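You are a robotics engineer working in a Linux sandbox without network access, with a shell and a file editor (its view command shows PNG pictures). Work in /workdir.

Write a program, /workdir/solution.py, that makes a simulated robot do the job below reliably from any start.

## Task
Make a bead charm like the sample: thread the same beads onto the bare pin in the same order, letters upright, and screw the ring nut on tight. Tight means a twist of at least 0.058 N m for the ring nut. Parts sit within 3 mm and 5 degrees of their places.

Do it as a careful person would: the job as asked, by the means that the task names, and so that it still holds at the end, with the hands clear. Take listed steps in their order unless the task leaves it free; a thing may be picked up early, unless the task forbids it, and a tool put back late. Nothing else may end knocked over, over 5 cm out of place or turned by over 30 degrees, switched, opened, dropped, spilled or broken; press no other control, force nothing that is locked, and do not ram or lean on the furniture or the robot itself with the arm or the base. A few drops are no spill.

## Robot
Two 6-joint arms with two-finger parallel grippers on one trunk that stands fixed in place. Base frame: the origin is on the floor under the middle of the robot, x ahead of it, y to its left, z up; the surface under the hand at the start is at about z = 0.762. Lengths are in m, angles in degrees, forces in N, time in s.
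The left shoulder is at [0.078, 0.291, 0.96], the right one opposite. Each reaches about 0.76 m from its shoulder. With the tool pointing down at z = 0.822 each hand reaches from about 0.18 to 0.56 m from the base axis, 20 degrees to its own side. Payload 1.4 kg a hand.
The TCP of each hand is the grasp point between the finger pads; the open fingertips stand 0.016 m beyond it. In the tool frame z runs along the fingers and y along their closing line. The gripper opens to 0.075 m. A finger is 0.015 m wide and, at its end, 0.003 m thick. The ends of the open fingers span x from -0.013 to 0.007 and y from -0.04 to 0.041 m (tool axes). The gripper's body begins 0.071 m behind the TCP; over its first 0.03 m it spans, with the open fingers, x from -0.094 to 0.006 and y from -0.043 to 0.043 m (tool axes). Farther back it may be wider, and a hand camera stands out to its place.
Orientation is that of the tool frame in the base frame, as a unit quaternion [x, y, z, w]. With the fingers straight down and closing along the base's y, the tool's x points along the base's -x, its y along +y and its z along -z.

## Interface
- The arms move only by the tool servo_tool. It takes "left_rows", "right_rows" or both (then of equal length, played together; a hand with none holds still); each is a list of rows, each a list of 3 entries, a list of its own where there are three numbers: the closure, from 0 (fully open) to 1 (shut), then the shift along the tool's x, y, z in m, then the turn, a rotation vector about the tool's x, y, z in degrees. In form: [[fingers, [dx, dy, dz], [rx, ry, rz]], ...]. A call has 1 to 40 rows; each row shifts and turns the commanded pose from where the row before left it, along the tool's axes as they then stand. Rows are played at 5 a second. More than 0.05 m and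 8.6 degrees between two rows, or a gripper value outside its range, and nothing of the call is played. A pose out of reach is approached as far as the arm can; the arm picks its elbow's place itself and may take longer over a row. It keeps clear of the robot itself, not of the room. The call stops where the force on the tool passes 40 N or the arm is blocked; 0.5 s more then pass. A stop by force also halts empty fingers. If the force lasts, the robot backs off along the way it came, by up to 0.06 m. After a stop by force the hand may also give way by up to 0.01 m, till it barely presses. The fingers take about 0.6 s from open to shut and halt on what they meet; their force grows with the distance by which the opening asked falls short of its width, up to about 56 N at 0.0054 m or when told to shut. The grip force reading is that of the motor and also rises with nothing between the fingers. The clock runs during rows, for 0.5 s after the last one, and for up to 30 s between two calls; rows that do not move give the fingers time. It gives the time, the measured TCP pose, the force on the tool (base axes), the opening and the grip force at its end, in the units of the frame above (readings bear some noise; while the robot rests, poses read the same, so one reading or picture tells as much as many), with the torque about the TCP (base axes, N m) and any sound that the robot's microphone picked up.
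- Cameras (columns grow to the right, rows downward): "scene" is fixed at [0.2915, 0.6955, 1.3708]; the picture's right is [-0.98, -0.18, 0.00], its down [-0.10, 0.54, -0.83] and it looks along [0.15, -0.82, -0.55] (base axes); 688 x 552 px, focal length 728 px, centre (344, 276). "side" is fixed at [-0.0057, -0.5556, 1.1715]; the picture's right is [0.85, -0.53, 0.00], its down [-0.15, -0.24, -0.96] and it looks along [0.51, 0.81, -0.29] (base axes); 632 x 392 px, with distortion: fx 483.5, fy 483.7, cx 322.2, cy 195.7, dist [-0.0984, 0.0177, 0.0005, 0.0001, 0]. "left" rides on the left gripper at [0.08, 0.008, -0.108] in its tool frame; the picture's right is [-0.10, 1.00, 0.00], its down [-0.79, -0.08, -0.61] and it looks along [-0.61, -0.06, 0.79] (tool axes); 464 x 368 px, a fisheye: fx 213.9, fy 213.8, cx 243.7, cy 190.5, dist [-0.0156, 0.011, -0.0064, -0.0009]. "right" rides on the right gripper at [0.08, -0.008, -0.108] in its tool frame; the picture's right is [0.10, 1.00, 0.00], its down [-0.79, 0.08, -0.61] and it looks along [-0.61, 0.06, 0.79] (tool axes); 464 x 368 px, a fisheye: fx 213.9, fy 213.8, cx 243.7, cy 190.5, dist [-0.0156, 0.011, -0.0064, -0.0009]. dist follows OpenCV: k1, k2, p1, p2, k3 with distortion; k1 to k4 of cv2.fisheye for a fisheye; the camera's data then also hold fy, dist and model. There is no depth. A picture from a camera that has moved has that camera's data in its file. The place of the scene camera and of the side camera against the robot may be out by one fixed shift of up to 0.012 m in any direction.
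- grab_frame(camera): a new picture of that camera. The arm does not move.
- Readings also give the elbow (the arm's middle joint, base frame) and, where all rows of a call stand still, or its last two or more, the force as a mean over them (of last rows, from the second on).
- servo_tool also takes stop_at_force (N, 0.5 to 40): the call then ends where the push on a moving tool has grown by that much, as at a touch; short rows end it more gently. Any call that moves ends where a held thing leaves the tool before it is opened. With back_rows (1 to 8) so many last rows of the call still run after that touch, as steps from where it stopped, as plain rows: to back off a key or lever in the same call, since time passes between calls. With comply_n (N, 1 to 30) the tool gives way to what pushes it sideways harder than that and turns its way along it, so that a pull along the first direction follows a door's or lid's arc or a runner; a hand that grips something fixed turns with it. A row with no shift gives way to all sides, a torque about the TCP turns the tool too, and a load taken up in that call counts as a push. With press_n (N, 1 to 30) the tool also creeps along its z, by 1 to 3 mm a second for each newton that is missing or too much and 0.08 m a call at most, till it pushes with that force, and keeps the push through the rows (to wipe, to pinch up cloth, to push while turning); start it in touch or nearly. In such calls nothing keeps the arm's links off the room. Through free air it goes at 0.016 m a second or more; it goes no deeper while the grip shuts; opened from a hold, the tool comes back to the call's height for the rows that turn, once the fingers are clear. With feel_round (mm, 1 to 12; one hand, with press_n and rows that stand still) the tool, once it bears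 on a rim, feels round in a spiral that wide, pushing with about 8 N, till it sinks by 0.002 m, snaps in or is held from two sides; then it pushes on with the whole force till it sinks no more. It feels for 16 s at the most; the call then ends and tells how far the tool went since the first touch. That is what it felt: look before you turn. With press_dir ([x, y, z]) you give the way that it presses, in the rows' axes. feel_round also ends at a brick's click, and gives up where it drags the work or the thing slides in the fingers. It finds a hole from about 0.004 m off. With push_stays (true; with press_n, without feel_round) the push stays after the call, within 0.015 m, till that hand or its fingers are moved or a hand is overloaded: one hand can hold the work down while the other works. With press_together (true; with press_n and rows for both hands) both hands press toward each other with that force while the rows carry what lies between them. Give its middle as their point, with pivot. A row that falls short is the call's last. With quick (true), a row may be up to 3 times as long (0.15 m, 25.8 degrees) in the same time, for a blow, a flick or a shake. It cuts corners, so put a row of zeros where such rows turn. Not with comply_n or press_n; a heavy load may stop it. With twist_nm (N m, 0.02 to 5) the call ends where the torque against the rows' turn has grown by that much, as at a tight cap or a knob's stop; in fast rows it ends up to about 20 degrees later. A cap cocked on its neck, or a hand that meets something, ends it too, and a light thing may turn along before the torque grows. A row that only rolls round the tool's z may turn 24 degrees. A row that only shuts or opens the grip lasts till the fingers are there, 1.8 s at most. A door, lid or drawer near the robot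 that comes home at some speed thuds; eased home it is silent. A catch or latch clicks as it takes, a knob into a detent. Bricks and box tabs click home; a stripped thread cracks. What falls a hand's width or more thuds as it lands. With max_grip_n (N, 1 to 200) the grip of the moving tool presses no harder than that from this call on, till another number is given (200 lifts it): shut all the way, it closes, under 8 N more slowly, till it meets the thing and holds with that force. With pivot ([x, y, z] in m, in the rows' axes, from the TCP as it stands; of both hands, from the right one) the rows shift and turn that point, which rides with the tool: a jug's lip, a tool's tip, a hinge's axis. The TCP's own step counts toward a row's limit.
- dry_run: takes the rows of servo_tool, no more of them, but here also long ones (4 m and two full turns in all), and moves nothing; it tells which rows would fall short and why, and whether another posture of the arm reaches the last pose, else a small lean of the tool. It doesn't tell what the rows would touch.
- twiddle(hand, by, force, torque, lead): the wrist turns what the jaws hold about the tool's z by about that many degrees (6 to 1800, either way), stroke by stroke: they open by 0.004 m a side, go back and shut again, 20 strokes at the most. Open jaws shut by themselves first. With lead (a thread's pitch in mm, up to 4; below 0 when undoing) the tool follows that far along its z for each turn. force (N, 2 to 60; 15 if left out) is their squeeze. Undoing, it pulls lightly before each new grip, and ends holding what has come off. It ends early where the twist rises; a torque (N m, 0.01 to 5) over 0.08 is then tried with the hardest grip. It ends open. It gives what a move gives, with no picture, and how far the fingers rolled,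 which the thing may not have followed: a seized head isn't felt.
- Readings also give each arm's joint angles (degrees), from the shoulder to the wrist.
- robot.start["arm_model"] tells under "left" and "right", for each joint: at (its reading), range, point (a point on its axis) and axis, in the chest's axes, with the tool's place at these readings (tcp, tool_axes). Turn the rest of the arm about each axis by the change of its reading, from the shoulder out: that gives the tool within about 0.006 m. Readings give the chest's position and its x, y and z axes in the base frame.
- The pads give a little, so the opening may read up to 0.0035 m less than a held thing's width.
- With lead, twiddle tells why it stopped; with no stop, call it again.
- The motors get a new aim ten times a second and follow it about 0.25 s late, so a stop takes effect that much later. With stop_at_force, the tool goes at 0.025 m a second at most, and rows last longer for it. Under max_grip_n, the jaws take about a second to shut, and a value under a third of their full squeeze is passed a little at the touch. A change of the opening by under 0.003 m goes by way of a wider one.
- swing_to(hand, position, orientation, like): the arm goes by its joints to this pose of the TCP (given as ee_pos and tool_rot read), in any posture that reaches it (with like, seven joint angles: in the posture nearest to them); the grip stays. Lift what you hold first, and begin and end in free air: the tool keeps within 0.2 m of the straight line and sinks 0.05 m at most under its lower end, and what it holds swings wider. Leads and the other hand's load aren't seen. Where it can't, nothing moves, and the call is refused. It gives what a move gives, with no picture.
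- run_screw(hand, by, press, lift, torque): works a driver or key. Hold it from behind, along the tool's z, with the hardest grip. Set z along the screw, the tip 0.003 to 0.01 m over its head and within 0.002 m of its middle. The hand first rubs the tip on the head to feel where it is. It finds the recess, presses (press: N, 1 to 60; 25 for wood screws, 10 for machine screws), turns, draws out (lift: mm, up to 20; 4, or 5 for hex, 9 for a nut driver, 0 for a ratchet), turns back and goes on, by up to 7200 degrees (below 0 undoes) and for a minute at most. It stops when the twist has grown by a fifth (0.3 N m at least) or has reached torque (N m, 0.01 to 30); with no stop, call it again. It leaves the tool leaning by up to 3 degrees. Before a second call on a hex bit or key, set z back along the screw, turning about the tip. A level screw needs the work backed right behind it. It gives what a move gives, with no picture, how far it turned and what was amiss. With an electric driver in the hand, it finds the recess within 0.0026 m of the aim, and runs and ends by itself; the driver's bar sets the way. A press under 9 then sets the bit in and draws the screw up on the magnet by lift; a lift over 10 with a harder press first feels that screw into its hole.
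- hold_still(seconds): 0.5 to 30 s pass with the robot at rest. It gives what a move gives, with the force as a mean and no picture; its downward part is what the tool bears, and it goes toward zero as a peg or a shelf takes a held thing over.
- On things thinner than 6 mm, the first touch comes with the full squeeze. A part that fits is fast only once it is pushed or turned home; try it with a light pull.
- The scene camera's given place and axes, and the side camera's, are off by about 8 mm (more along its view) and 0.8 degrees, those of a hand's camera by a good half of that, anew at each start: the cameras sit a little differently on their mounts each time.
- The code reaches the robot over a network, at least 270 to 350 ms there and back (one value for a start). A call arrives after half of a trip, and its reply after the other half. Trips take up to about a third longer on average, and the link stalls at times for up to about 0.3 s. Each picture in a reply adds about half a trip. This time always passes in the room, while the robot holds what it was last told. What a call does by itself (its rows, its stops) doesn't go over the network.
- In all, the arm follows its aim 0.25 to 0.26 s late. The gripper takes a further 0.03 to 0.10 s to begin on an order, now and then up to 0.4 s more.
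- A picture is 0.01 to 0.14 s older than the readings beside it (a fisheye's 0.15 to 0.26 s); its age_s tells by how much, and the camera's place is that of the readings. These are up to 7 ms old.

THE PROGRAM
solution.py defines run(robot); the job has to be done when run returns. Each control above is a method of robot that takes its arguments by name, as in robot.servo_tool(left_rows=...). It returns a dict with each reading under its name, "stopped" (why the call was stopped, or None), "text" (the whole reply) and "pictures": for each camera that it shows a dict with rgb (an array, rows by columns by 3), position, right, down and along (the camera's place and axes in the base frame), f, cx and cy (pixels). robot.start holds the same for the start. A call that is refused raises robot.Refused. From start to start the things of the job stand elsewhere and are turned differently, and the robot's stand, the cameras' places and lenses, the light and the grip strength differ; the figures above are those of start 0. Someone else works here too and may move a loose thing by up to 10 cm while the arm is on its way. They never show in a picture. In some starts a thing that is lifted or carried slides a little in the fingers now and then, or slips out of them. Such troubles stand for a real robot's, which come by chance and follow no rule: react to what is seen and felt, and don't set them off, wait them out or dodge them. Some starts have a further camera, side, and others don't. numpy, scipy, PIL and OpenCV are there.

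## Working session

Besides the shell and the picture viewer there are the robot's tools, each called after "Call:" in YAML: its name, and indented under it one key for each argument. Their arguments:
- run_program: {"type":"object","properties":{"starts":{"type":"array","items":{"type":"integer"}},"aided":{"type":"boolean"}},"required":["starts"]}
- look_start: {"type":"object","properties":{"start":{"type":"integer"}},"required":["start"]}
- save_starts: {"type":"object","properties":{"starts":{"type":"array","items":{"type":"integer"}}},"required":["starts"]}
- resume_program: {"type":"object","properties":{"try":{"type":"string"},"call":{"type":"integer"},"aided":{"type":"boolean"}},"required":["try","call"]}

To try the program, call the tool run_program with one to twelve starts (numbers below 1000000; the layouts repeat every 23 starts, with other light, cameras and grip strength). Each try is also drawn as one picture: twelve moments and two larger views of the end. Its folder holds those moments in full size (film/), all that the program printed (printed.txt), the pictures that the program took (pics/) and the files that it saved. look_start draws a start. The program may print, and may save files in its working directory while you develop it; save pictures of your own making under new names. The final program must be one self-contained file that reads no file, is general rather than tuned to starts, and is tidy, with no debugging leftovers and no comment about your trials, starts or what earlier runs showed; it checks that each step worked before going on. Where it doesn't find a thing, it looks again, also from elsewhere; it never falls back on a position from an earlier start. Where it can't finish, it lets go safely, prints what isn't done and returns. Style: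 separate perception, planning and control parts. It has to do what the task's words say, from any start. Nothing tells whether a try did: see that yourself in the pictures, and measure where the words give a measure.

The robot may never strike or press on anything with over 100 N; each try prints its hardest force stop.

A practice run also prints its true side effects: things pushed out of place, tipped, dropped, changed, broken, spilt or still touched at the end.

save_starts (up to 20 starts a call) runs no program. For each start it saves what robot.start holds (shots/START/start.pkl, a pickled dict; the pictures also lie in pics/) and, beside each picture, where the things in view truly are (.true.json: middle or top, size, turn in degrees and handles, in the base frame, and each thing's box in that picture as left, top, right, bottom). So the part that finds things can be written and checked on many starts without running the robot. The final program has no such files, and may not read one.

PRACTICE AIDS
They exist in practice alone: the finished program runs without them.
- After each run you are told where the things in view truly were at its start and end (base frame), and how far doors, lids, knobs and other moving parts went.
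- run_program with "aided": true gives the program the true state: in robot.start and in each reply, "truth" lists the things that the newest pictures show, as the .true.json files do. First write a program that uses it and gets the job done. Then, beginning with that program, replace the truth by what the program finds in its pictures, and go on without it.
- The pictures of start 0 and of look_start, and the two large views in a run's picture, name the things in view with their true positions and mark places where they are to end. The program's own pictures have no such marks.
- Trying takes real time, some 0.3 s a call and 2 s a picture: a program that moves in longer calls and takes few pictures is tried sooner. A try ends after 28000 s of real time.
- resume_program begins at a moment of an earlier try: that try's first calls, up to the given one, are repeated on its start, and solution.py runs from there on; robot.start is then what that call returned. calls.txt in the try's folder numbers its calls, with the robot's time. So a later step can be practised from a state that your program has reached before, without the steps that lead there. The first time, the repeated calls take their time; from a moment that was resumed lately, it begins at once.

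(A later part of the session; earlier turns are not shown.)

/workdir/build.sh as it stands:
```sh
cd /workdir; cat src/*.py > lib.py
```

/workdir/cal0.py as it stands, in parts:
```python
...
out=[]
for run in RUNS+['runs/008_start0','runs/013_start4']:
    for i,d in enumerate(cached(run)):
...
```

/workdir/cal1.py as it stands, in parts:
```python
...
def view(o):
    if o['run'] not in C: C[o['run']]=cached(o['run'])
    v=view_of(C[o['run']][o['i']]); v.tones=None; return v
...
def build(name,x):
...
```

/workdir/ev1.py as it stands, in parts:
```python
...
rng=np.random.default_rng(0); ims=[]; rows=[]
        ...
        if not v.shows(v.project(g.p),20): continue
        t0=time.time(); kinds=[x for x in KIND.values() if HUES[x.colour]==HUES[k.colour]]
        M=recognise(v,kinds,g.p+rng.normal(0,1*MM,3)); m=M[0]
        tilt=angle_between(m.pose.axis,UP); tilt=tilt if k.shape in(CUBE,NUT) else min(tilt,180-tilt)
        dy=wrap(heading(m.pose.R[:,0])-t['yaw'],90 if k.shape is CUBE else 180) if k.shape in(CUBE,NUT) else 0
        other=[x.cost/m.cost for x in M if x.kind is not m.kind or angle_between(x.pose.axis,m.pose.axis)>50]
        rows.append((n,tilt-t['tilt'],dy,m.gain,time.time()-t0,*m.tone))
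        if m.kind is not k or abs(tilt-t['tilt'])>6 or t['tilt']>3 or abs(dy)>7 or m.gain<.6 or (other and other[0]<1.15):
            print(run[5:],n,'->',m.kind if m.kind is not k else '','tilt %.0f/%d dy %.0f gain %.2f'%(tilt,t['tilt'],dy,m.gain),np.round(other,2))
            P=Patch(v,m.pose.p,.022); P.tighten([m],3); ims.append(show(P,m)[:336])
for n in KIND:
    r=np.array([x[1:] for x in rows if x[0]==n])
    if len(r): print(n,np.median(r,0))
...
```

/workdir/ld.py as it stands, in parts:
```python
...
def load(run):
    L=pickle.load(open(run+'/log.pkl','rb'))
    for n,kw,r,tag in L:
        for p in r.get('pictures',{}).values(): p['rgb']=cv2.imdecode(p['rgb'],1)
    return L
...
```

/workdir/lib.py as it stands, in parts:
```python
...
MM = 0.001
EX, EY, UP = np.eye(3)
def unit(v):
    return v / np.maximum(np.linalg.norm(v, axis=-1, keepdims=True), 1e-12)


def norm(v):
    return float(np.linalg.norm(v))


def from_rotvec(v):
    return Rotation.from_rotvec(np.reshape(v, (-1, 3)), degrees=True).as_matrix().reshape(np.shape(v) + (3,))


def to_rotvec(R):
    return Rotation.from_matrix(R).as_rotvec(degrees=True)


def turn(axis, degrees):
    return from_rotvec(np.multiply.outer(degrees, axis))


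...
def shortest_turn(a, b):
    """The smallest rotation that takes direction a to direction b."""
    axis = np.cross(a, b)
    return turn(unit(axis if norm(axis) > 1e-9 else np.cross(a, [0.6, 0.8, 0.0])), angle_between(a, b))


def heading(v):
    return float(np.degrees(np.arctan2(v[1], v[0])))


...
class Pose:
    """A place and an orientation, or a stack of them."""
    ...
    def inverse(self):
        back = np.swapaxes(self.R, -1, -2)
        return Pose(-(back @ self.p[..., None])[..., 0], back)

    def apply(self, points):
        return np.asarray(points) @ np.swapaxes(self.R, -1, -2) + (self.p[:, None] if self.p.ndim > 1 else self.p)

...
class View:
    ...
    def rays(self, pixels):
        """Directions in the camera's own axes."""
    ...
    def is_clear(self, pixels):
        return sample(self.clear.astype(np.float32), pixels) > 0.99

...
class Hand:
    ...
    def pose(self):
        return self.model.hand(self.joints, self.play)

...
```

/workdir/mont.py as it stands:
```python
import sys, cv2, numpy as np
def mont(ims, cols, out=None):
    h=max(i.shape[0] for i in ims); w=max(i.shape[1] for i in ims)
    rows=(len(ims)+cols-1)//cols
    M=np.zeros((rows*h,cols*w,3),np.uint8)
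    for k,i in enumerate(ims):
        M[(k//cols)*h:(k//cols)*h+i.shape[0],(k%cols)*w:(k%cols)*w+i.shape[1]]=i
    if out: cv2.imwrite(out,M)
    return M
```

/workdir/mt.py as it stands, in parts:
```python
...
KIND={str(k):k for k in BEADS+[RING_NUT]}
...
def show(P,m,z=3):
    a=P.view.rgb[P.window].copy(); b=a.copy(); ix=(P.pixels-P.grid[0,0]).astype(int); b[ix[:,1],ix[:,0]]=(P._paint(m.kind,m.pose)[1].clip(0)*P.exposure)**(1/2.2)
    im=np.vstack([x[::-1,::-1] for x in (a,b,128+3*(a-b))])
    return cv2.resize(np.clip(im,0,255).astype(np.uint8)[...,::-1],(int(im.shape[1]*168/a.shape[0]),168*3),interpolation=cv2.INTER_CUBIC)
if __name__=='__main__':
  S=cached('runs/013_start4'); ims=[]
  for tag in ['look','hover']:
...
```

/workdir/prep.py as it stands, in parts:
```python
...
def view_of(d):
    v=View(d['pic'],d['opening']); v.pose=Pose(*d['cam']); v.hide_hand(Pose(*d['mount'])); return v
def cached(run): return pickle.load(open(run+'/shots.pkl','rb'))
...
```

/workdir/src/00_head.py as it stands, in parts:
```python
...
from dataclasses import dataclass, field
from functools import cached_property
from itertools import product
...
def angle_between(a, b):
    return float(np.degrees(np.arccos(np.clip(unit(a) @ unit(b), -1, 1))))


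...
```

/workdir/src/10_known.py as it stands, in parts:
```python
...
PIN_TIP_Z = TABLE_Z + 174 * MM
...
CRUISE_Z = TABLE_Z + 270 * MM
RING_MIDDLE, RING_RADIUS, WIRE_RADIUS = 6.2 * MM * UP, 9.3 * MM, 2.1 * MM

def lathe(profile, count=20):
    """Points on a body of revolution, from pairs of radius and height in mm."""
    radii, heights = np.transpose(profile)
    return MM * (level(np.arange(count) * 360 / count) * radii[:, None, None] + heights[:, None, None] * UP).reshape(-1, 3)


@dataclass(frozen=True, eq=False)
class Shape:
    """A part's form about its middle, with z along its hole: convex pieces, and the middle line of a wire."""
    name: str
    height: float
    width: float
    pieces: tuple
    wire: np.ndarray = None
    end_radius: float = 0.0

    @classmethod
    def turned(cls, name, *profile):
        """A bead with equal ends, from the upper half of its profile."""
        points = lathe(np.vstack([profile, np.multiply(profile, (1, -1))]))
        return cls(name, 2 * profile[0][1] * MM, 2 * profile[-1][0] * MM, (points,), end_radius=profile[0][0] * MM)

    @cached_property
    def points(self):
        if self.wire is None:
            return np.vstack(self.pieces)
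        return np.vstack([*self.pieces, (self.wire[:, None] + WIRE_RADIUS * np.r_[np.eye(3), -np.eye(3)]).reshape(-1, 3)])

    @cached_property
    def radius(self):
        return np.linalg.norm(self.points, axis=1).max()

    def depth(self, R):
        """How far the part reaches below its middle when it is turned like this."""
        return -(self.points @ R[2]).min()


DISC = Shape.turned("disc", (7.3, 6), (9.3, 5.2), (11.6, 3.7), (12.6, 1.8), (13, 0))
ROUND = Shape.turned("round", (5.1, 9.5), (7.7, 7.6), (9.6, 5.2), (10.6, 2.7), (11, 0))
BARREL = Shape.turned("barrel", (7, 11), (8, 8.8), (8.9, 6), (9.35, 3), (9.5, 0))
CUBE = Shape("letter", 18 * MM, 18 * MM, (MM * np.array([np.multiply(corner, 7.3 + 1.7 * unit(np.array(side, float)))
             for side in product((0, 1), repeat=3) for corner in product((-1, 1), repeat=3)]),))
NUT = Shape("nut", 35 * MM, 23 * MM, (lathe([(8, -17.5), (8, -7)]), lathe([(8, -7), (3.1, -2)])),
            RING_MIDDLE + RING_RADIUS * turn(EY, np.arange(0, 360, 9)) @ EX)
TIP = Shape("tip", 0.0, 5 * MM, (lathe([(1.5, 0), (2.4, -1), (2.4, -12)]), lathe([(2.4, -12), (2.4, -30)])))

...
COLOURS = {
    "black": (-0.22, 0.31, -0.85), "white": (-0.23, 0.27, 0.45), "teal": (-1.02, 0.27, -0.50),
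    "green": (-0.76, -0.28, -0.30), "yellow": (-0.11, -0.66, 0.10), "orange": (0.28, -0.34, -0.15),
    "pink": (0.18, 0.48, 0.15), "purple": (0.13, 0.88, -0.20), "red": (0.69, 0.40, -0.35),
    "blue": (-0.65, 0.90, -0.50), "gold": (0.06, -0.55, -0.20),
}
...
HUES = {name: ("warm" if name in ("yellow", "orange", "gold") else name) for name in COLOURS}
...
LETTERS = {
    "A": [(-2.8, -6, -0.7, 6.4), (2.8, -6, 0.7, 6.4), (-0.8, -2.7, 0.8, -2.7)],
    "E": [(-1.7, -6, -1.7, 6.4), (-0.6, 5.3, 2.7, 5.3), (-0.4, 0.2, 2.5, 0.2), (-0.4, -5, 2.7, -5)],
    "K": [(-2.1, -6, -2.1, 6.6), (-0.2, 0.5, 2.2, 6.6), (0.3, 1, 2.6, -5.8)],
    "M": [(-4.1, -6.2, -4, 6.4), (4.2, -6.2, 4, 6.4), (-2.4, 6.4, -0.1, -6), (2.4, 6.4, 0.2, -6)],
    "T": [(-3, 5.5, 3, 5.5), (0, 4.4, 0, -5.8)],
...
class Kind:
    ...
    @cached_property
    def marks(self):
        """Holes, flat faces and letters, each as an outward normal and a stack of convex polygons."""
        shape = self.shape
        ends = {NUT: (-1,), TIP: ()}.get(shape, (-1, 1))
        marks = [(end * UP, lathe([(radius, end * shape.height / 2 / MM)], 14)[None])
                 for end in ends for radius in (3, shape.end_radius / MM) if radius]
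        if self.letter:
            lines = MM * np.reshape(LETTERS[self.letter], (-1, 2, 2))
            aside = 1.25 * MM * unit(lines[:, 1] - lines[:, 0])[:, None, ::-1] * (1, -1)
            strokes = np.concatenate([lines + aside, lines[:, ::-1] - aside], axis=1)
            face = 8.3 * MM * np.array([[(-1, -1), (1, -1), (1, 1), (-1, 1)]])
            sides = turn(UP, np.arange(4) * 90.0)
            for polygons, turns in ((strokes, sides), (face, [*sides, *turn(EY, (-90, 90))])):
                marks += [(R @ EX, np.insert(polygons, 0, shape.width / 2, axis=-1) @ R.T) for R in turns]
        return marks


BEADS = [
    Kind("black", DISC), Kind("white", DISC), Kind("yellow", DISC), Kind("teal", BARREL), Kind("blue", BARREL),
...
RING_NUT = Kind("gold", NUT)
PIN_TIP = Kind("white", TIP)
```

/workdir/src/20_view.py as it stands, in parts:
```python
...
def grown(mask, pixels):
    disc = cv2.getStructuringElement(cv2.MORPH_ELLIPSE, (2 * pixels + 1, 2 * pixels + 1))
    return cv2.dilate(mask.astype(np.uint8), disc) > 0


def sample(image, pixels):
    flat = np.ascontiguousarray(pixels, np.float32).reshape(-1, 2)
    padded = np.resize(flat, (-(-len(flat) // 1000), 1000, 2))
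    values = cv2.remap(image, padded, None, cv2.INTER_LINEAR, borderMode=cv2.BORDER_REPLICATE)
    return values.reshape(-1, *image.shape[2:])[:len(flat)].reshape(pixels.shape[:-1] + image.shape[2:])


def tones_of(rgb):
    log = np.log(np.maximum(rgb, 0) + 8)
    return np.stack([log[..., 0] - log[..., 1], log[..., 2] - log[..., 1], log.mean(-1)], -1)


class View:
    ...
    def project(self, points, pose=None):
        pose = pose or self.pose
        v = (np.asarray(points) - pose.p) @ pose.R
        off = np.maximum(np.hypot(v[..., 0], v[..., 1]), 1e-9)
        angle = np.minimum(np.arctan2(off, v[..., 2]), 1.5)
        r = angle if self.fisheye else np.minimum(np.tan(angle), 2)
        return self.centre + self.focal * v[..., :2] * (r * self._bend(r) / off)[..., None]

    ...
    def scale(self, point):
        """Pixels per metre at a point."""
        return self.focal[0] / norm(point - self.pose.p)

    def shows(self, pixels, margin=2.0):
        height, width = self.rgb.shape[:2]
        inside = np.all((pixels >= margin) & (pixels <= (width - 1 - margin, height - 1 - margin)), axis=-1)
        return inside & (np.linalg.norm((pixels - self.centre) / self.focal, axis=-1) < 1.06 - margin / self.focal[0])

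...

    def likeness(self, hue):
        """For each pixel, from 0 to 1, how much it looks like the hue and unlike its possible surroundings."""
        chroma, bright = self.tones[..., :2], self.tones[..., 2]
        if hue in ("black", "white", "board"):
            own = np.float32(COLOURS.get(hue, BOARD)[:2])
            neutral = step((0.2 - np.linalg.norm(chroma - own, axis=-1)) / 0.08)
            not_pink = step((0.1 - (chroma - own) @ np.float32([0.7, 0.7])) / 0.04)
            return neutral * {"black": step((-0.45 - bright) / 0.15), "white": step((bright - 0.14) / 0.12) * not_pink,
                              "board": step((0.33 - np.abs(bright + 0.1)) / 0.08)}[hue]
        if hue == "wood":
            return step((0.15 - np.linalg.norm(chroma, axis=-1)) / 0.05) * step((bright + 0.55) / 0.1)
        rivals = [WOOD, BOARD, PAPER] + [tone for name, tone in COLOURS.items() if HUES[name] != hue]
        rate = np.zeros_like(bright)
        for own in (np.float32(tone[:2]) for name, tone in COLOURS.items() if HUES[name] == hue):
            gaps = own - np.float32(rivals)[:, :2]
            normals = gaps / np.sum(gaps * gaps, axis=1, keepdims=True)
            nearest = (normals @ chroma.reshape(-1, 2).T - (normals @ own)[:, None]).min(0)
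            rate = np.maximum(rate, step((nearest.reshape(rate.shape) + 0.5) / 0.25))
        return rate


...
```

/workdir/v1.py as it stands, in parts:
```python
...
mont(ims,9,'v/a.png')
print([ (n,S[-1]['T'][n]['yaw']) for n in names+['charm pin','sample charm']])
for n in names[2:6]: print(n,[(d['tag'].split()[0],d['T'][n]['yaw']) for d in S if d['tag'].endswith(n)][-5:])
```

View /workdir/v/a.png

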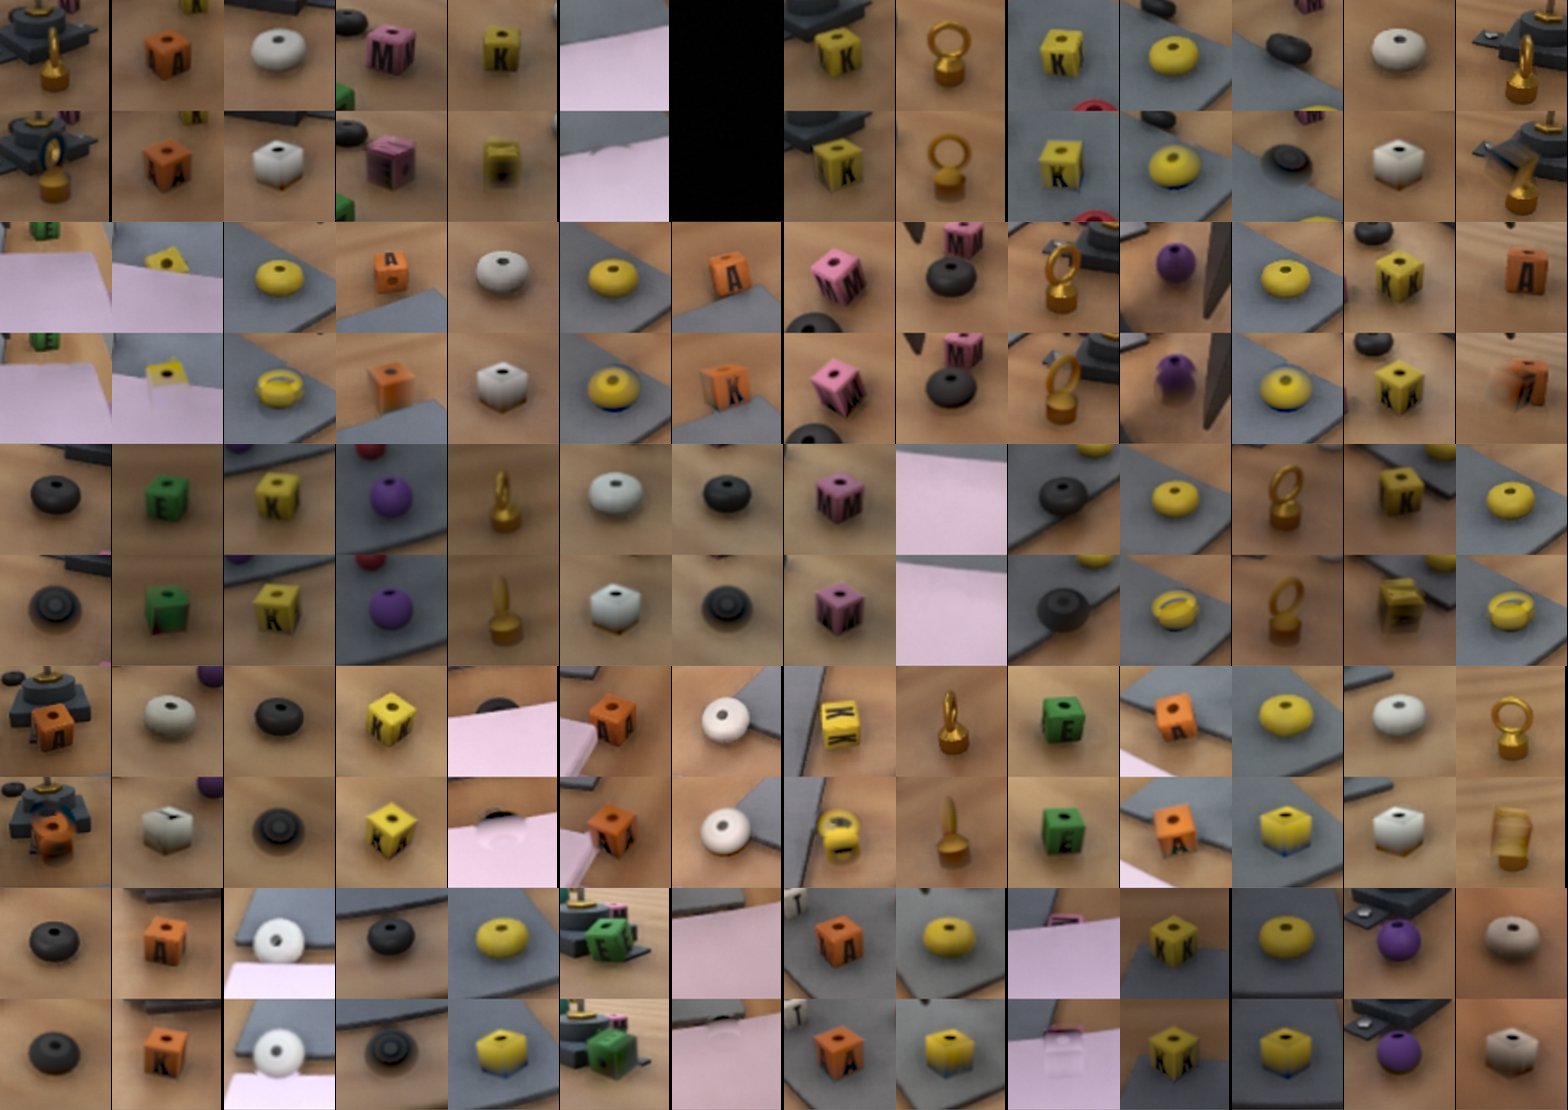

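```bash
cd /workdir && cat > src/24_match.py <<'E'
# ======================================================================================
# Perception: a part's pose, by drawing the part and matching the drawing to a picture
# ======================================================================================

@dataclass(eq=False)
class Match:
    """A fitted pose; `cost` ranks fits in one patch, `gain` is the share of the part's contrast that is explained."""
    kind: Kind
    pose: Pose
    cost: float = np.inf
    gain: float = 0.0
    tone: np.ndarray = None


class Patch:
    """The window of a picture in which a part of some hue is sought, with the ground behind the part filled in."""
    GAMMA, BLUR, INK = 2.2, 1.0, 0.08
    OUTLIER, NOISE = 0.12, 0.3

    def __init__(self, view, centre, radius, hue):
        self.view, self.blur = view, self.BLUR
        middle, size = view.project(centre), radius * view.scale(centre)
        limits = np.array(view.clear.shape[::-1]) - 1
        low, high = (np.clip(middle + side * (size + 6), 0, limits).astype(int) for side in (-1, 1))
        self.window = np.s_[low[1]:high[1] + 1, low[0]:high[0] + 1]
        self.grid = np.dstack(np.mgrid[self.window][::-1]).astype(np.float32)
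        self.offsets = np.float32((self.grid - middle) / size)
        self.near = view.shows(self.grid) & (np.linalg.norm(self.offsets, axis=-1) < 1 + 2 / size)
        light = view.rgb[self.window] ** self.GAMMA
        self.exposure = light.mean() + 1
        self.light = light / self.exposure
        likeness = view.likeness(hue, self.window) * self.near
        self.colour = unit(np.tensordot(likeness ** 2 * np.exp(-3 * np.sum(self.offsets ** 2, axis=-1)), self.light) + 1e-6)
        own = ndimage.binary_fill_holes(grown(likeness > 0.5, 2))
        self._cut_out(own, self.near)

    def _cut_out(self, hidden, matched):
        nearest = ndimage.distance_transform_edt(hidden, return_distances=False, return_indices=True)
        filled = cv2.GaussianBlur(self.light[tuple(nearest)], (0, 0), 0.8)
        self.ground = np.where(hidden[..., None], filled, self.light)[matched]
        self.pixels, self.colours = self.grid[matched], self.light[matched]
        self.weights = (cv2.GaussianBlur(self.light, (0, 0), 1)[matched].mean(1, keepdims=True) + 0.05) ** -0.5 / self.GAMMA
        u, v = self.offsets[matched].T
        self.shading = np.stack([np.ones_like(u), u, v, u * u, u * v, v * v], axis=1)

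    def tighten(self, matches, margin=2.5):
        """Take the ground from just outside the matches' outlines."""
        outside = np.vstack([self._outside(match.kind.shape, match.pose, self.grid.reshape(-1, 2)) for match in matches])
        outside = outside.min(0).reshape(self.near.shape)
        self._cut_out(outside < margin, self.near & (outside < margin + 2))

    @staticmethod
    def _beyond(polygons, pixels):
        """How far each pixel lies outside each convex polygon, and the polygons' least widths."""
        normals = unit(np.roll(polygons, -1, axis=1) - polygons)[..., ::-1] * (1, -1)
        normals *= np.sign(np.sum((polygons - polygons.mean(1, keepdims=True)) * normals, axis=-1, keepdims=True))
        offsets = np.sum(polygons * normals, axis=-1, keepdims=True)
        widths = (offsets - normals @ polygons.transpose(0, 2, 1)).max(-1).min(-1)
        return (np.float32(normals) @ pixels.T - np.float32(offsets)).max(1), np.float32(widths)[:, None]

    def _outside(self, shape, pose, pixels):
        """How far each pixel lies outside each piece of the shape."""
        outlines = [cv2.convexHull(np.float32(self.view.project(pose.apply(piece)))) for piece in shape.pieces]
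        distances = [self._beyond(outline.reshape(1, -1, 2).astype(float), pixels)[0][0] for outline in outlines]
        if shape.wire is not None:
            x, y = np.float32(self.view.project(pose.apply(shape.wire))).T[..., None]
            nearest = np.sqrt(((x - pixels[:, 0]) ** 2 + (y - pixels[:, 1]) ** 2).min(0))
            distances.append(nearest - WIRE_RADIUS * self.view.scale(pose.p))
        return np.float32(distances)

    def _cover(self, outside):
        x = outside / np.float32(self.blur)
        return 0.5 - 0.5 * np.tanh(x * (0.798 + 0.0357 * x * x))

    def _marks(self, marks, pose):
        """The cover of each of the marks that face the camera."""
        eye, covers = pose.inverse().apply(self.view.pose.p), []
        for normal, polygons in marks:
            if normal @ (eye - polygons[0, 0]) > 0:
                beyond, widths = self._beyond(self.view.project(pose.apply(polygons)), self.pixels)
                covers.append((self._cover(beyond) - self._cover(beyond + widths)).sum(0))
        return covers

    def _paint(self, kind, pose):
        """The part's cover of each pixel, and the picture as the drawing best gives it."""
        outside = self._outside(kind.shape, pose, self.pixels)
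        cover, pieces = self._cover(outside.min(0)), self._cover(outside)
        pieces *= cover / (pieces.sum(0) + 1e-6)
        shading = self.shading[:, :3 if kind.shape is CUBE else 6]
        lit = np.column_stack([piece[:, None] * shading for piece in pieces] + self._marks(kind.shape.faces, pose))
        ink = np.minimum(sum(self._marks(kind.dark_marks, pose), np.zeros_like(cover)), 1)
        layers = np.column_stack([lit * (1 - (1 - self.INK) * ink)[:, None], cover]).astype(float)
        tints = np.vstack([np.tile(self.colour, (lit.shape[1], 1)), unit(np.ones(3))])
        behind = (1 - cover)[:, None] * self.ground
        weighted = (layers * self.weights ** 2).T
        firmness = np.diag(np.r_[np.full(lit.shape[1], 0.02), 0.3 * cover.sum() + 1])
        amounts = np.linalg.solve(weighted @ layers * (tints @ tints.T) + firmness,
                                  np.sum(weighted @ (self.colours - behind) * tints, axis=1))
        return cover, behind + np.maximum(layers @ (amounts[:, None] * tints), 0)

    def _robust(self, errors):
        errors = errors * self.weights
        return errors * (1 + np.sum(errors ** 2, axis=1, keepdims=True) / self.OUTLIER ** 2) ** -0.25 / self.NOISE

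    def misfit(self, kind, pose):
        return self._robust(self.colours - self._paint(kind, pose)[1]).ravel()

    def cost(self, kind, pose):
        return np.sum(self.misfit(kind, pose) ** 2)

    def scan(self, kind, pose, reach):
        """The pose, shifted across the line of sight by up to `reach` to where it fits best."""
        across = shortest_turn(UP, pose.p - self.view.pose.p).T[:2]
        stride = 2 / self.view.scale(pose.p)
        marks = np.arange(-(reach // stride), reach // stride + 1) * stride
        shifts = [shift @ across for shift in product(marks, repeat=2) if norm(shift) <= reach]
        return min(map(pose.shifted, shifts), key=lambda trial: self.cost(kind, trial))

    def refine(self, kind, guess, shift, tilt, start=None, rounds=6):
        """Fit the pose, taking the guess as good to `shift` along the base's axes and to `tilt` about any."""
        spread = np.r_[np.broadcast_to(shift, 3), tilt, tilt, tilt * (kind.shape in (CUBE, NUT)), 0.1]
        steps = np.diag([0.1 * MM] * 3 + [0.5] * 3 + [0.03])[spread > 0]

        def pose_at(change):
            self.blur = np.clip(self.BLUR + change[6], 0.6, 1.5)
            return Pose(guess.p + change[:3], guess.R @ from_rotvec(change[3:6]))

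        def errors(change):
            return np.r_[self.misfit(kind, pose_at(change)), change / np.maximum(spread, 1e-9)]

        start = start or guess
        change = np.r_[start.p - guess.p, to_rotvec(guess.R.T @ start.R), 0] * (spread > 0)
        now = errors(change)
        for _ in range(rounds):
            slopes = np.stack([errors(change + one) - now for one in steps], axis=1)
            move = -np.linalg.solve(slopes.T @ slopes, slopes.T @ now) @ steps
            trials = [(errors(change + share * move), change + share * move) for share in (0.5, 1.3, 3)]
            better, moved = min(trials, key=lambda trial: trial[0] @ trial[0])
            settled = better @ better > now @ now - 0.1
            if better @ better < now @ now:
                now, change = better, moved
            if settled:
                break
        cover = self._paint(kind, pose_at(change))[0] ** 8
        bare = np.sum(self._robust(self.colours - self.ground) ** 2)
        tone = tones_of((self.exposure * cover @ self.colours / (cover.sum() + 1e-6)) ** (1 / self.GAMMA))
        return Match(kind, pose_at(change), now @ now, 1 - now @ now / (bare + 1e-6), tone - self.view.wood_tone)


def resting_turns(shape):
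    """The ways in which a shape may lie, from pairs of a tilt and the period of its heading."""
    ways = {CUBE: ((0, 90), (180, 90), (90, 360)), NUT: ((0, 180), (90, 360)), BARREL: ((0, 1), (90, 180)),
            DISC: ((0, 1), (25, 360), (90, 180)), ROUND: ((0, 1), (45, 360), (90, 180))}[shape]
    stride = 30 if shape in (DISC, ROUND) else 15
    return [turn(UP, azimuth) @ turn(EX, tilt) for tilt, period in ways for azimuth in range(0, period, stride)]


def recognise(view, kinds, centre, reach=4 * MM, tries=6):
    """The best matches of kinds of one hue, however they lie, to the thing near a point."""
    patch = Patch(view, centre, max(kind.shape.radius for kind in kinds) + reach, HUES[kinds[0].colour])
    guesses = []
    for kind in kinds:
        place = patch.scan(kind, Pose(centre), reach).p
        middle = -4 * MM * UP * (kind.shape is NUT)
        poses = [Pose(place + middle - R @ middle, R) for R in resting_turns(kind.shape)]
        guesses += [(kind, pose) for pose in sorted(poses, key=lambda pose: patch.cost(kind, pose))[:tries]]
    matches = [(patch.refine(kind, pose, 3 * MM, 12, rounds=3), pose) for kind, pose in guesses]
    matches = sorted(matches, key=lambda pair: pair[0].cost)[:4]
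    patch.tighten([matches[0][0]])
    return sorted((patch.refine(match.kind, pose, 3 * MM, 12, match.pose) for match, pose in matches), key=lambda match: match.cost)


E
python - <<'E'
s=open('src/10_known.py').read()
s=s.replace("    end_radius: float = 0.0\n","    faces: tuple = ()\n")
s=s.replace('''    def turned(cls, name, *profile):
        """A bead with equal ends, from the upper half of its profile."""
        points = lathe(np.vstack([profile, np.multiply(profile, (1, -1))]))
        return cls(name, 2 * profile[0][1] * MM, 2 * profile[-1][0] * MM, (points,), end_radius=profile[0][0] * MM)
''','''    def turned(cls, name, *profile, faces=()):
        """A bead with equal ends, from the upper half of its profile."""
        points = lathe(np.vstack([profile, np.multiply(profile, (1, -1))]))
        return cls(name, 2 * profile[0][1] * MM, 2 * profile[-1][0] * MM, (points,), faces=faces)
''')
s=s.replace('''@dataclass(frozen=True, eq=False)
class Shape:
    """A part's form about its middle, with z along its hole: convex pieces, and the middle line of a wire."""''','''def on_ends(radius, height, ends=(-1, 1)):
    """Round marks on a part's ends, each as an outward normal and a stack of convex polygons."""
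    return tuple((end * UP, lathe([(radius, end * height / 2)], 14)[None]) for end in ends)


def on_cube(polygons, ends=()):
    """Flat polygons, in mm from the middle of a face, as marks on the four sides of a letter bead."""
    turns = [turn(UP, azimuth) for azimuth in (0, 90, 180, 270)] + [turn(EY, -90 * end) for end in ends]
    return tuple((R @ EX, MM * np.insert(np.array(polygons, float), 0, 9, axis=-1) @ R.T) for R in turns)


@dataclass(frozen=True, eq=False)
class Shape:
    """A part's form about its middle, with z along its hole: convex pieces, a wire's middle line and flat faces."""''')
s=s.replace("(9.35, 3), (9.5, 0))","(9.35, 3), (9.5, 0), faces=on_ends(7, 22))")
s=s.replace('''CUBE = Shape("letter", 18 * MM, 18 * MM, (MM * np.array([np.multiply(corner, 7.3 + 1.7 * unit(np.array(side, float)))
             for side in product((0, 1), repeat=3) for corner in product((-1, 1), repeat=3)]),))
''','''CUBE = Shape("letter", 18 * MM, 18 * MM,
             (MM * np.vstack([(7.3 + 1.7 * unit(np.indices((2, 2, 2)).T.reshape(-1, 3))) * corner
                              for corner in product((-1, 1), repeat=3)]),),
             faces=on_cube([[(-8.3, -8.3), (8.3, -8.3), (8.3, 8.3), (-8.3, 8.3)]], ends=(-1, 1)))
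''')
a=s.index("    def marks(self):"); b=s.index("BEADS = [")
s=s[:a]+'''    def dark_marks(self):
        """The holes and the letters."""
        holes = on_ends(3, self.shape.height / MM, {NUT: (-1,), TIP: ()}.get(self.shape, (-1, 1)))
        if not self.letter:
            return holes
        lines = np.reshape(LETTERS[self.letter], (-1, 2, 2))
        aside = 1.25 * unit(lines[:, 1] - lines[:, 0])[:, None, ::-1] * (1, -1)
        return holes + on_cube(np.concatenate([lines + aside, lines[:, ::-1] - aside], axis=1))


'''+s[b:]
open('src/10_known.py','w').write(s)
s=open('src/20_view.py').read()
s=s.replace("def likeness(self, hue):","def likeness(self, hue, window=np.s_[:]):").replace("chroma, bright = self.tones[..., :2], self.tones[..., 2]","chroma, bright = self.tones[window][..., :2], self.tones[window][..., 2]")
open('src/20_view.py','w').write(s)
s=open('ev1.py').read()
s=s.replace("Patch(v,m.pose.p,.022)","Patch(v,m.pose.p,.022,HUES[k.colour])").replace("[m],3)","[m])")
s=s.replace("        t0=time","        if v.likeness('pink')[tuple(v.project(g.p+[0,0,-.006]).astype(int)[::-1])]<.5 and sample(v.tones,v.project(g.p[None]+[0,0,-.006]))[0][[0,1,2]]@[1,1,1]>.5 and 'white' not in n: continue\n        t0=time")
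s=s.replace("if m.kind is not k or","if m.kind.shape is not k.shape or")
s=s.replace("other=[x.cost/m.cost for x in M if x.kind is not m.kind or","other=[x.cost/m.cost for x in M if x.kind.shape is not m.kind.shape or").replace("<1.15","<1.1")
s=s.replace("if HUES[x.colour]==HUES[k.colour]]","if HUES[x.colour]==HUES[k.colour] and (x.shape is not k.shape or x is k)]")
s=s.replace("for n in KIND:\n","for n in KIND if sys.argv[1]=='0' else []:\n")
open('ev1.py','w').write(s)
open('ev1.sh','w').write('''sh build.sh; export OMP_NUM_THREADS=1 OPENBLAS_NUM_THREADS=1; python ev1.py 0 > c1.txt & python ev1.py 1 > c2.txt; wait; cat c1.txt c2.txt | sed -e 's/00._start//' -e 's/ bead//g'; python -c "
import pickle;from mont import *
I=pickle.load(open('ims0.pkl','rb'))+pickle.load(open('ims1.pkl','rb')); mont([cv2.resize(i,None,fx=.66,fy=.66) for i in I],14,'v/a.png')"
''')
E
sh ev1.sh
```

```text
4 black disc ->  tilt 33/0 dy 0 gain 0.13 []
8 white letter ->  tilt 2/0 dy -2 gain 0.79 [1.09]
8 black disc ->  tilt 33/35 dy 0 gain 0.94 []
8 ring nut ->  tilt 3/0 dy -1 gain 0.59 []
11 orange letter ->  tilt 90/90 dy 4 gain 0.68 [1.19 1.21]
13 white letter ->  tilt 2/0 dy 0 gain 0.77 [1.06 1.07]
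13 orange letter ->  tilt 25/22 dy 0 gain 0.76 [1.44 1.47]
13 purple round ->  tilt 82/0 dy 0 gain 0.95 [1.03 1.04 1.2 ]
17 yellow letter ->  tilt 2/0 dy -2 gain 0.84 [1.03 1.11]
17 orange letter -> yellow disc tilt 88/0 dy 6 gain 0.70 [1.16 1.25]
black disc [ 4.06  0.    0.96  0.64 -0.21  0.28 -0.86]
white disc [ 1.55  0.    0.91  1.57 -0.22  0.25  0.32]
yellow disc [ 0.74  0.    0.91  3.61 -0.11 -0.67 -0.08]
teal barrel [ 0.72  0.    0.98  0.71 -0.81  0.23 -0.6 ]
purple round [ 2.2   0.    0.94  0.6   0.14  0.8  -0.51]
pink letter [ 2.02  0.22  0.88  1.22  0.19  0.43 -0.18]
orange letter [ 1.85  2.85  0.79  3.22  0.3  -0.31 -0.44]
yellow letter [ 1.64  1.81  0.85  2.38 -0.08 -0.64 -0.32]
green letter [ 1.06  0.31  0.93  1.07 -0.72 -0.29 -0.56]
white letter [ 2.02  0.11  0.82  1.53 -0.24  0.25  0.16]
ring nut [ 1.77 -1.04  0.63  4.12  0.05 -0.52 -0.41]
3 white letter ->  tilt 2/0 dy -0 gain 0.82 [1.09 1.1 ]
3 yellow letter ->  tilt 3/0 dy 3 gain 0.87 [1.08 1.16]
5 orange letter ->  tilt 19/20 dy -1 gain 0.82 [1.13 1.65 1.86]
9 white disc ->  tilt 27/24 dy 0 gain 0.90 []
9 yellow letter ->  tilt 92/90 dy 2 gain 0.66 [1.22]
12 orange letter ->  tilt 16/20 dy -0 gain 0.81 [1.57 1.79 1.84]
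12 ring nut ->  tilt 11/0 dy 48 gain 0.43 [1.14]
15 white disc ->  tilt 35/35 dy 0 gain 0.89 []
15 green letter ->  tilt 73/19 dy -1 gain 0.76 [1.05 1.05]
22 yellow letter ->  tilt 1/0 dy -0 gain 0.81 [1.02 1.03]
22 green letter ->  tilt 2/0 dy -0 gain 0.92 [1.1  1.81]
```

View /workdir/v/a.png

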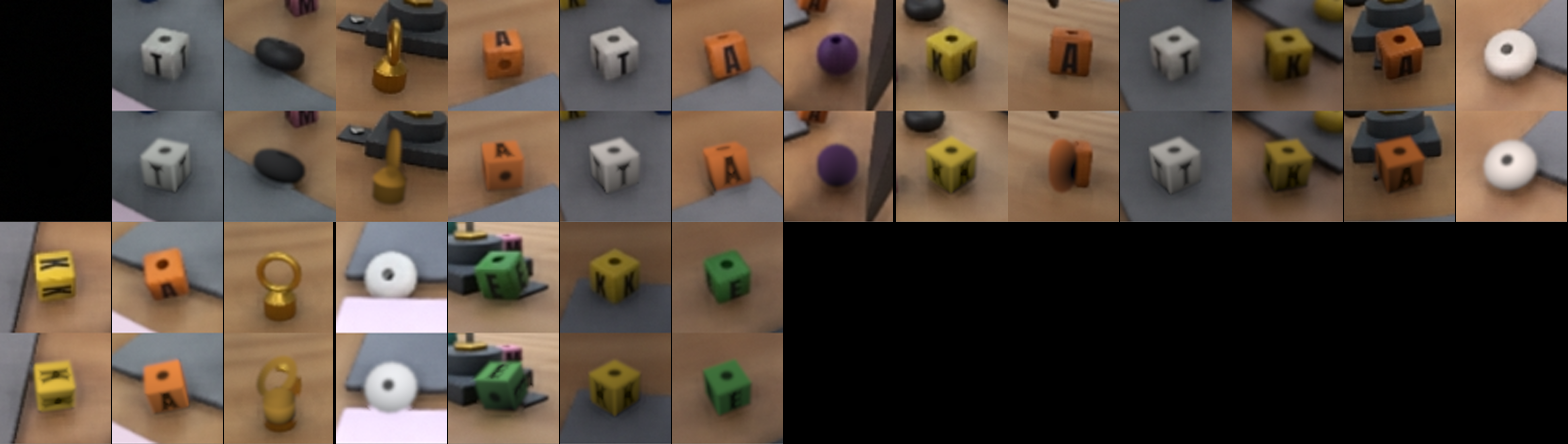

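```bash
cd /workdir && python - <<'E'
s=open('src/24_match.py').read()
a=s.index('def resting_turns')
s=s[:a]+'''def resting_turns(shape):
    """The ways in which a shape may lie, from pairs of a tilt and the period of its heading."""
    ways = {CUBE: ((0, 90), (20, 360), (180, 90), (90, 360)), NUT: ((0, 180), (90, 360)), BARREL: ((0, 1), (90, 180)),
            DISC: ((0, 1), (25, 360), (90, 180)), ROUND: ((0, 1), (45, 360), (90, 180))}[shape]
    stride = 30 if shape in (DISC, ROUND) else 15
    return [turn(UP, azimuth) @ turn(EX, tilt) for tilt, period in ways for azimuth in range(0, period, stride)]


def lookalike_turns(shape):
    """Turns in a shape's own axes that leave its outline much the same."""
    if shape is NUT:
        return list(turn(UP, np.arange(0, 180, 30)))
    return [*turn(EX, (0, 90, 180, 270)), *turn(EY, (90, 270))] if shape in (CUBE, ROUND) else [np.eye(3)]


def centred_on_hue(view, hue, point):
    """The point, moved across the line of sight to the middle of the nearest patch of the hue."""
    pixel, size = view.project(point), 11 * MM * view.scale(point)
    window = tuple(slice(max(int(middle - 3 * size), 0), max(int(middle + 3 * size), 0)) for middle in pixel[::-1])
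    pixels = np.dstack(np.indices(view.clear.shape)[::-1])[window].reshape(-1, 2)
    likeness = (view.likeness(hue, window) * view.clear[window]).ravel()
    for _ in range(6):
        weights = likeness * np.exp(-np.sum((pixels - pixel) ** 2, axis=1) ** 2 / (1.3 * size) ** 4)
        pixel = (weights @ pixels + pixel) / (weights.sum() + 1)
    return view.pose.apply(view.rays(pixel) * norm(point - view.pose.p))


def recognise(view, kinds, near, tries=5):
    """For each of some kinds of one hue its best match, however it lies, to the thing near a point; best first."""
    hue = HUES[kinds[0].colour]
    centre = centred_on_hue(view, hue, near)
    patch = Patch(view, centre, max(kind.shape.radius for kind in kinds) + 4 * MM, hue)
    drafts = []
    for kind in kinds:
        middle = -4 * MM * UP * (kind.shape is NUT)
        poses = sorted((Pose(centre - R @ middle, R) for R in resting_turns(kind.shape)), key=partial(patch.cost, kind))
        draft = min((patch.refine(kind, patch.scan(kind, pose, 2.5 * MM), 4 * MM, 15, rounds=3) for pose in poses[:tries]), key=by_cost)
        turned = [Pose(draft.pose.p, draft.pose.R @ R) for R in lookalike_turns(kind.shape)]
        drafts.append([patch.refine(kind, pose, 4 * MM, 15, rounds=2) for pose in turned])
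    patch.tighten(min(sum(drafts, []), key=by_cost))
    return sorted((min((patch.refine(draft.kind, draft.pose, 4 * MM, 15) for draft in sorted(own, key=by_cost)[:3]), key=by_cost)
                   for own in drafts), key=lambda match: match.cost * (1 + (match.off_colour / 0.35) ** 2))


def find_pin_tip(view, expected, reach, headroom=5 * MM):
    """Where the pin ends, near an expected point, and how clearly (0 to 1) its two edges show.

    The picture is resampled in the upright plane through the point, so that the pin is an upright band.
    """
    cell, length = 0.25 * MM, 26 * MM
    sideways = unit(np.cross(UP, expected - view.pose.p))
    xs, zs = np.arange(-reach - 5 * MM, reach + 5 * MM, cell), np.arange(-reach - length, reach + headroom, cell)
    points = expected + xs[:, None] * sideways + zs[:, None, None] * UP
    pixels = view.project(points)
    strip = np.log(sample(view.rgb, pixels) + 20)
    pixel = 1 / view.scale(expected) / cell
    across, upward = (np.linalg.norm(ndimage.gaussian_filter(strip, (0.7 * pixel, 0.4 * pixel, 0), order=order), axis=-1) * pixel
                      for order in ((0, 1, 0), (1, 0, 0)))
    across, upward = (view.is_clear(pixels) * slope / (slope + 0.08) for slope in (across, upward))
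    half = round(TIP_RADIUS / cell)

    def aside(image, cells):
        return np.roll(image, cells, axis=1), np.roll(image, -cells, axis=1)

    band = np.minimum(*aside(across, half)) - 0.5 * np.minimum(*aside(across, half + round(2.5 * pixel)))
    end = ndimage.uniform_filter1d(upward, half, axis=1) - np.minimum(*aside(upward, 2 * half))
    sums = np.cumsum(band, axis=0)

    def mean_below(distance):
        return (sums - np.roll(sums, round(distance / cell), axis=0)) * cell / distance

    score = mean_below(length) + 0.6 * mean_below(4 * MM) + 0.6 * mean_below(-headroom) * -1 + 0.3 * end
    off = np.hypot(xs, zs[:, None]) / reach
    best = np.unravel_index(np.argmax(np.where(off < 1, score - 0.1 * off ** 2, -1)), score.shape)
    return points[best], score[best]


'''
s=s.replace('''    def tighten(self, matches, margin=2.5):
        """Take the ground from just outside the matches' outlines."""
        outside = np.vstack([self._outside(match.kind.shape, match.pose, self.grid.reshape(-1, 2)) for match in matches])
        outside = outside.min(0).reshape(self.near.shape)
''','''    def tighten(self, match, margin=2.5):
        """Take the ground from just outside a match's outline."""
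        outside = self._outside(match.kind.shape, match.pose, self.grid.reshape(-1, 2)).min(0).reshape(self.near.shape)
''')
s=s.replace('''    tone: np.ndarray = None

''','''    off_colour: float = 0.0


def by_cost(match):
    return match.cost

''')
s=s.replace("tone - self.view.wood_tone)","off_colour)").replace("        return Match(kind, pose_at(change), now @ now, 1","        off_colour = norm((tone - self.view.wood_tone - COLOURS[kind.colour])[:2])\n        return Match(kind, pose_at(change), now @ now, 1")
open('src/24_match.py','w').write(s)
s=open('src/10_known.py').read()
import re
s=re.sub(r'TIP = Shape\("tip".*\n','',s).replace('PIN_TIP = Kind("white", TIP)\n','').replace("{NUT: (-1,), TIP: ()}.get(self.shape, (-1, 1))","(-1,) if self.shape is NUT else (-1, 1)")
s=s.replace("RING_MIDDLE, RING","TIP_RADIUS = 2.4 * MM\nRING_MIDDLE, RING")
s=s.replace('"teal": (-1.02, 0.27, -0.50)','"teal": (-0.92, 0.25, -0.50)')
open('src/10_known.py','w').write(s)
s=open('src/00_head.py').read().replace('import cached_property','import cached_property, partial'); open('src/00_head.py','w').write(s)
s=open('ev1.py').read()
s=s.replace("P.tighten([m])","P.tighten(m)").replace(",*m.tone",",m.off_colour").replace(" and (x.shape is not k.shape or x is k)]","]").replace("if m.kind.shape is not k.shape or","if m.kind is not k or").replace("x.kind.shape is not m.kind.shape or","x.kind.shape is not m.kind.shape and").replace("and angle_between(x.pose.axis,m.pose.axis)>50","")
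s=s.replace("rng.normal(0,1*MM,3)","rng.normal(0,2*MM,3)")
open('ev1.py','w').write(s)
E
sh ev1.sh
cat > ev2.py <<'E'
from mt import *
ims=[]; E=[]; rng=np.random.default_rng(0)
for run in ['runs/008_start0','runs/013_start4']+RUNS[:7]:
    for d in cached(run):
        w=d['tag'].split()[0]
        if w not in('over','hover','survey') or (w=='hover' and rng.random()<.5): continue
        v=view_of(d); tip=np.r_[d['T']['charm pin']['centre'][:2],PIN_TIP_Z]; c=v.project(tip)
        if norm(tip-v.pose.p)>.26 or not v.is_clear(c[None])[0]: continue
        p,s=find_pin_tip(v,tip+rng.normal(0,1.5*MM,3),8*MM,3*MM); q=v.project(p); E.append((s,*(v.pose.R.T@(p-tip))[:2]*1e3))
        M=np.float32([[-3,0,3*q[0]+45],[0,-3,3*q[1]+35]]); im=cv2.warpAffine(v.rgb,M,(90,130),flags=cv2.INTER_CUBIC).clip(0,255).astype(np.uint8)[...,::-1].copy()
        im[35,[*range(15,30),*range(60,75)]]=(0,0,255); im[15:33:2,45]=(0,0,255); cv2.putText(im,'%.2f'%s,(0,10),0,.4,(0,255,0)); ims.append(im)
mont(ims,17,'v/b.png'); print(len(ims))
E
python ev2.py
```

```text
1 white letter ->  tilt 31/0 dy -3 gain 0.59 [1.08]
1 ring nut ->  tilt 24/0 dy -1 gain 0.65 [1.76 2.01 2.05]
4 white letter ->  tilt 31/0 dy -6 gain 0.60 [1.33]
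4 black disc ->  tilt 38/0 dy 0 gain 0.22 []
8 black disc ->  tilt 30/35 dy 0 gain 0.93 []
8 ring nut ->  tilt 8/0 dy -2 gain 0.60 [1.64 1.74 1.74]
11 orange letter ->  tilt 90/90 dy 4 gain 0.68 [1.89 2.42]
13 orange letter ->  tilt 25/22 dy -1 gain 0.77 [1.79 2.44]
13 purple round ->  tilt 7/0 dy 0 gain 0.96 []
17 teal barrel ->  tilt 7/0 dy 0 gain 0.89 []
21 white letter ->  tilt 106/0 dy -3 gain 0.70 [1.25]
black disc [4.07 0.   0.96 0.55 0.04]
white disc [2.63 0.   0.91 2.41 0.02]
yellow disc [0.83 0.   0.91 6.68 0.01]
teal barrel [0.68 0.   0.98 0.57 0.11]
purple round [2.2  0.   0.95 0.69 0.08]
pink letter [2.21 0.28 0.88 1.54 0.05]
orange letter [1.29 2.28 0.85 6.77 0.06]
yellow letter [1.79 1.45 0.85 5.89 0.03]
green letter [1.04 0.29 0.93 1.83 0.04]
white letter [4.53 0.37 0.71 2.32 0.02]
ring nut [ 2.12 -0.96  0.65  7.08  0.03]
3 white letter -> white disc tilt 37/0 dy 16 gain 0.54 [1.19]
5 white letter ->  tilt 55/0 dy 5 gain 0.45 [1.06]
5 orange letter ->  tilt 20/20 dy -1 gain 0.82 [1.85 2.48]
5 white disc -> white letter tilt 31/0 dy 0 gain 0.63 [1.78]
9 white disc ->  tilt 28/24 dy 0 gain 0.91 [3.03]
9 white letter ->  tilt 30/0 dy -6 gain 0.53 [1.34]
9 yellow letter ->  tilt 90/90 dy 1 gain 0.65 [1.3  1.75]
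12 orange letter ->  tilt 22/20 dy 0 gain 0.86 [2.53 2.88]
12 white letter ->  tilt 28/0 dy -5 gain 0.58 [1.42]
15 white disc ->  tilt 37/35 dy 0 gain 0.91 [3.]
15 white letter ->  tilt 150/0 dy -2 gain 0.61 [1.31]
15 green letter ->  tilt 18/19 dy -1 gain 0.87 []
19 white letter -> white disc tilt 35/0 dy 16 gain 0.53 [1.19]
22 white letter ->  tilt 149/0 dy -1 gain 0.64 [1.54]Traceback (most recent call last):
  File "/workdir/ev2.py", line 7, in <module>
    v=view_of(d); tip=np.r_[d['T']['charm pin']['centre'][:2],PIN_TIP_Z]; c=v.project(tip)
                            ~~~~~~^^^^^^^^^^^^^
KeyError: 'charm pin'
```

View /workdir/v/b.png

```text
The path /workdir/v/b.png does not exist. Please provide a valid path.
```

```bash
cd /workdir && python - <<'E'
s=open('src/24_match.py').read()
s=s.replace('''        own = ndimage.binary_fill_holes(grown(likeness > 0.5, 2))
        self._cut_out(own, self.near)
''','''        own = grown(likeness > 0.5, 2) | (np.linalg.norm(self.offsets, axis=-1) * radius < 13.5 * MM)
        self._cut_out(ndimage.binary_fill_holes(own), self.near)
''')
s=s.replace('''    return view.pose.apply(view.rays(pixel) * norm(point - view.pose.p))
''','''    only_lit_top_shows = hue == "white"
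    return view.pose.apply(view.rays(pixel) * norm(point - view.pose.p)) - 3 * MM * UP * only_lit_top_shows
''')
s=s.replace('''        poses = sorted((Pose(centre - R @ middle, R) for R''','''        middle_at = centre if kind.shape is NUT else patch.scan(kind, Pose(centre), 4.5 * MM).p
        poses = sorted((Pose(middle_at - R @ middle, R) for R''')
open('src/24_match.py','w').write(s)
s=open('ev2.py').read().replace("        v=view_of(d); tip","        if 'charm pin' not in d['T']: continue\n        v=view_of(d); tip"); open('ev2.py','w').write(s)
E
sh ev1.sh | grep -v '\] *$^' | grep tilt; python ev2.py
```

```text
1 ring nut ->  tilt 23/0 dy -0 gain 0.66 [1.95 1.66 2.03]
4 black disc ->  tilt 56/0 dy 0 gain 0.20 []
8 black disc ->  tilt 29/35 dy 0 gain 0.93 []
8 ring nut ->  tilt 23/0 dy -15 gain 0.59 [1.6  1.74 1.7 ]
11 orange letter ->  tilt 89/90 dy 4 gain 0.67 [1.69 2.2 ]
13 orange letter ->  tilt 26/22 dy 1 gain 0.75 [1.66 2.28]
13 purple round ->  tilt 7/0 dy 0 gain 0.97 []
21 ring nut ->  tilt 17/0 dy 7 gain 0.65 [1.94 1.72 1.95]
5 orange letter ->  tilt 20/20 dy -1 gain 0.82 [1.85 2.47]
9 white disc ->  tilt 28/24 dy 0 gain 0.91 [3.07]
9 yellow letter ->  tilt 85/90 dy -2 gain 0.67 [1.41 2.  ]
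12 orange letter ->  tilt 19/20 dy 0 gain 0.86 [2.57 3.06]
15 white disc ->  tilt 36/35 dy 0 gain 0.91 [2.55]
15 black disc ->  tilt 44/0 dy 0 gain 0.82 []
15 green letter ->  tilt 18/19 dy -1 gain 0.87 []
82
```

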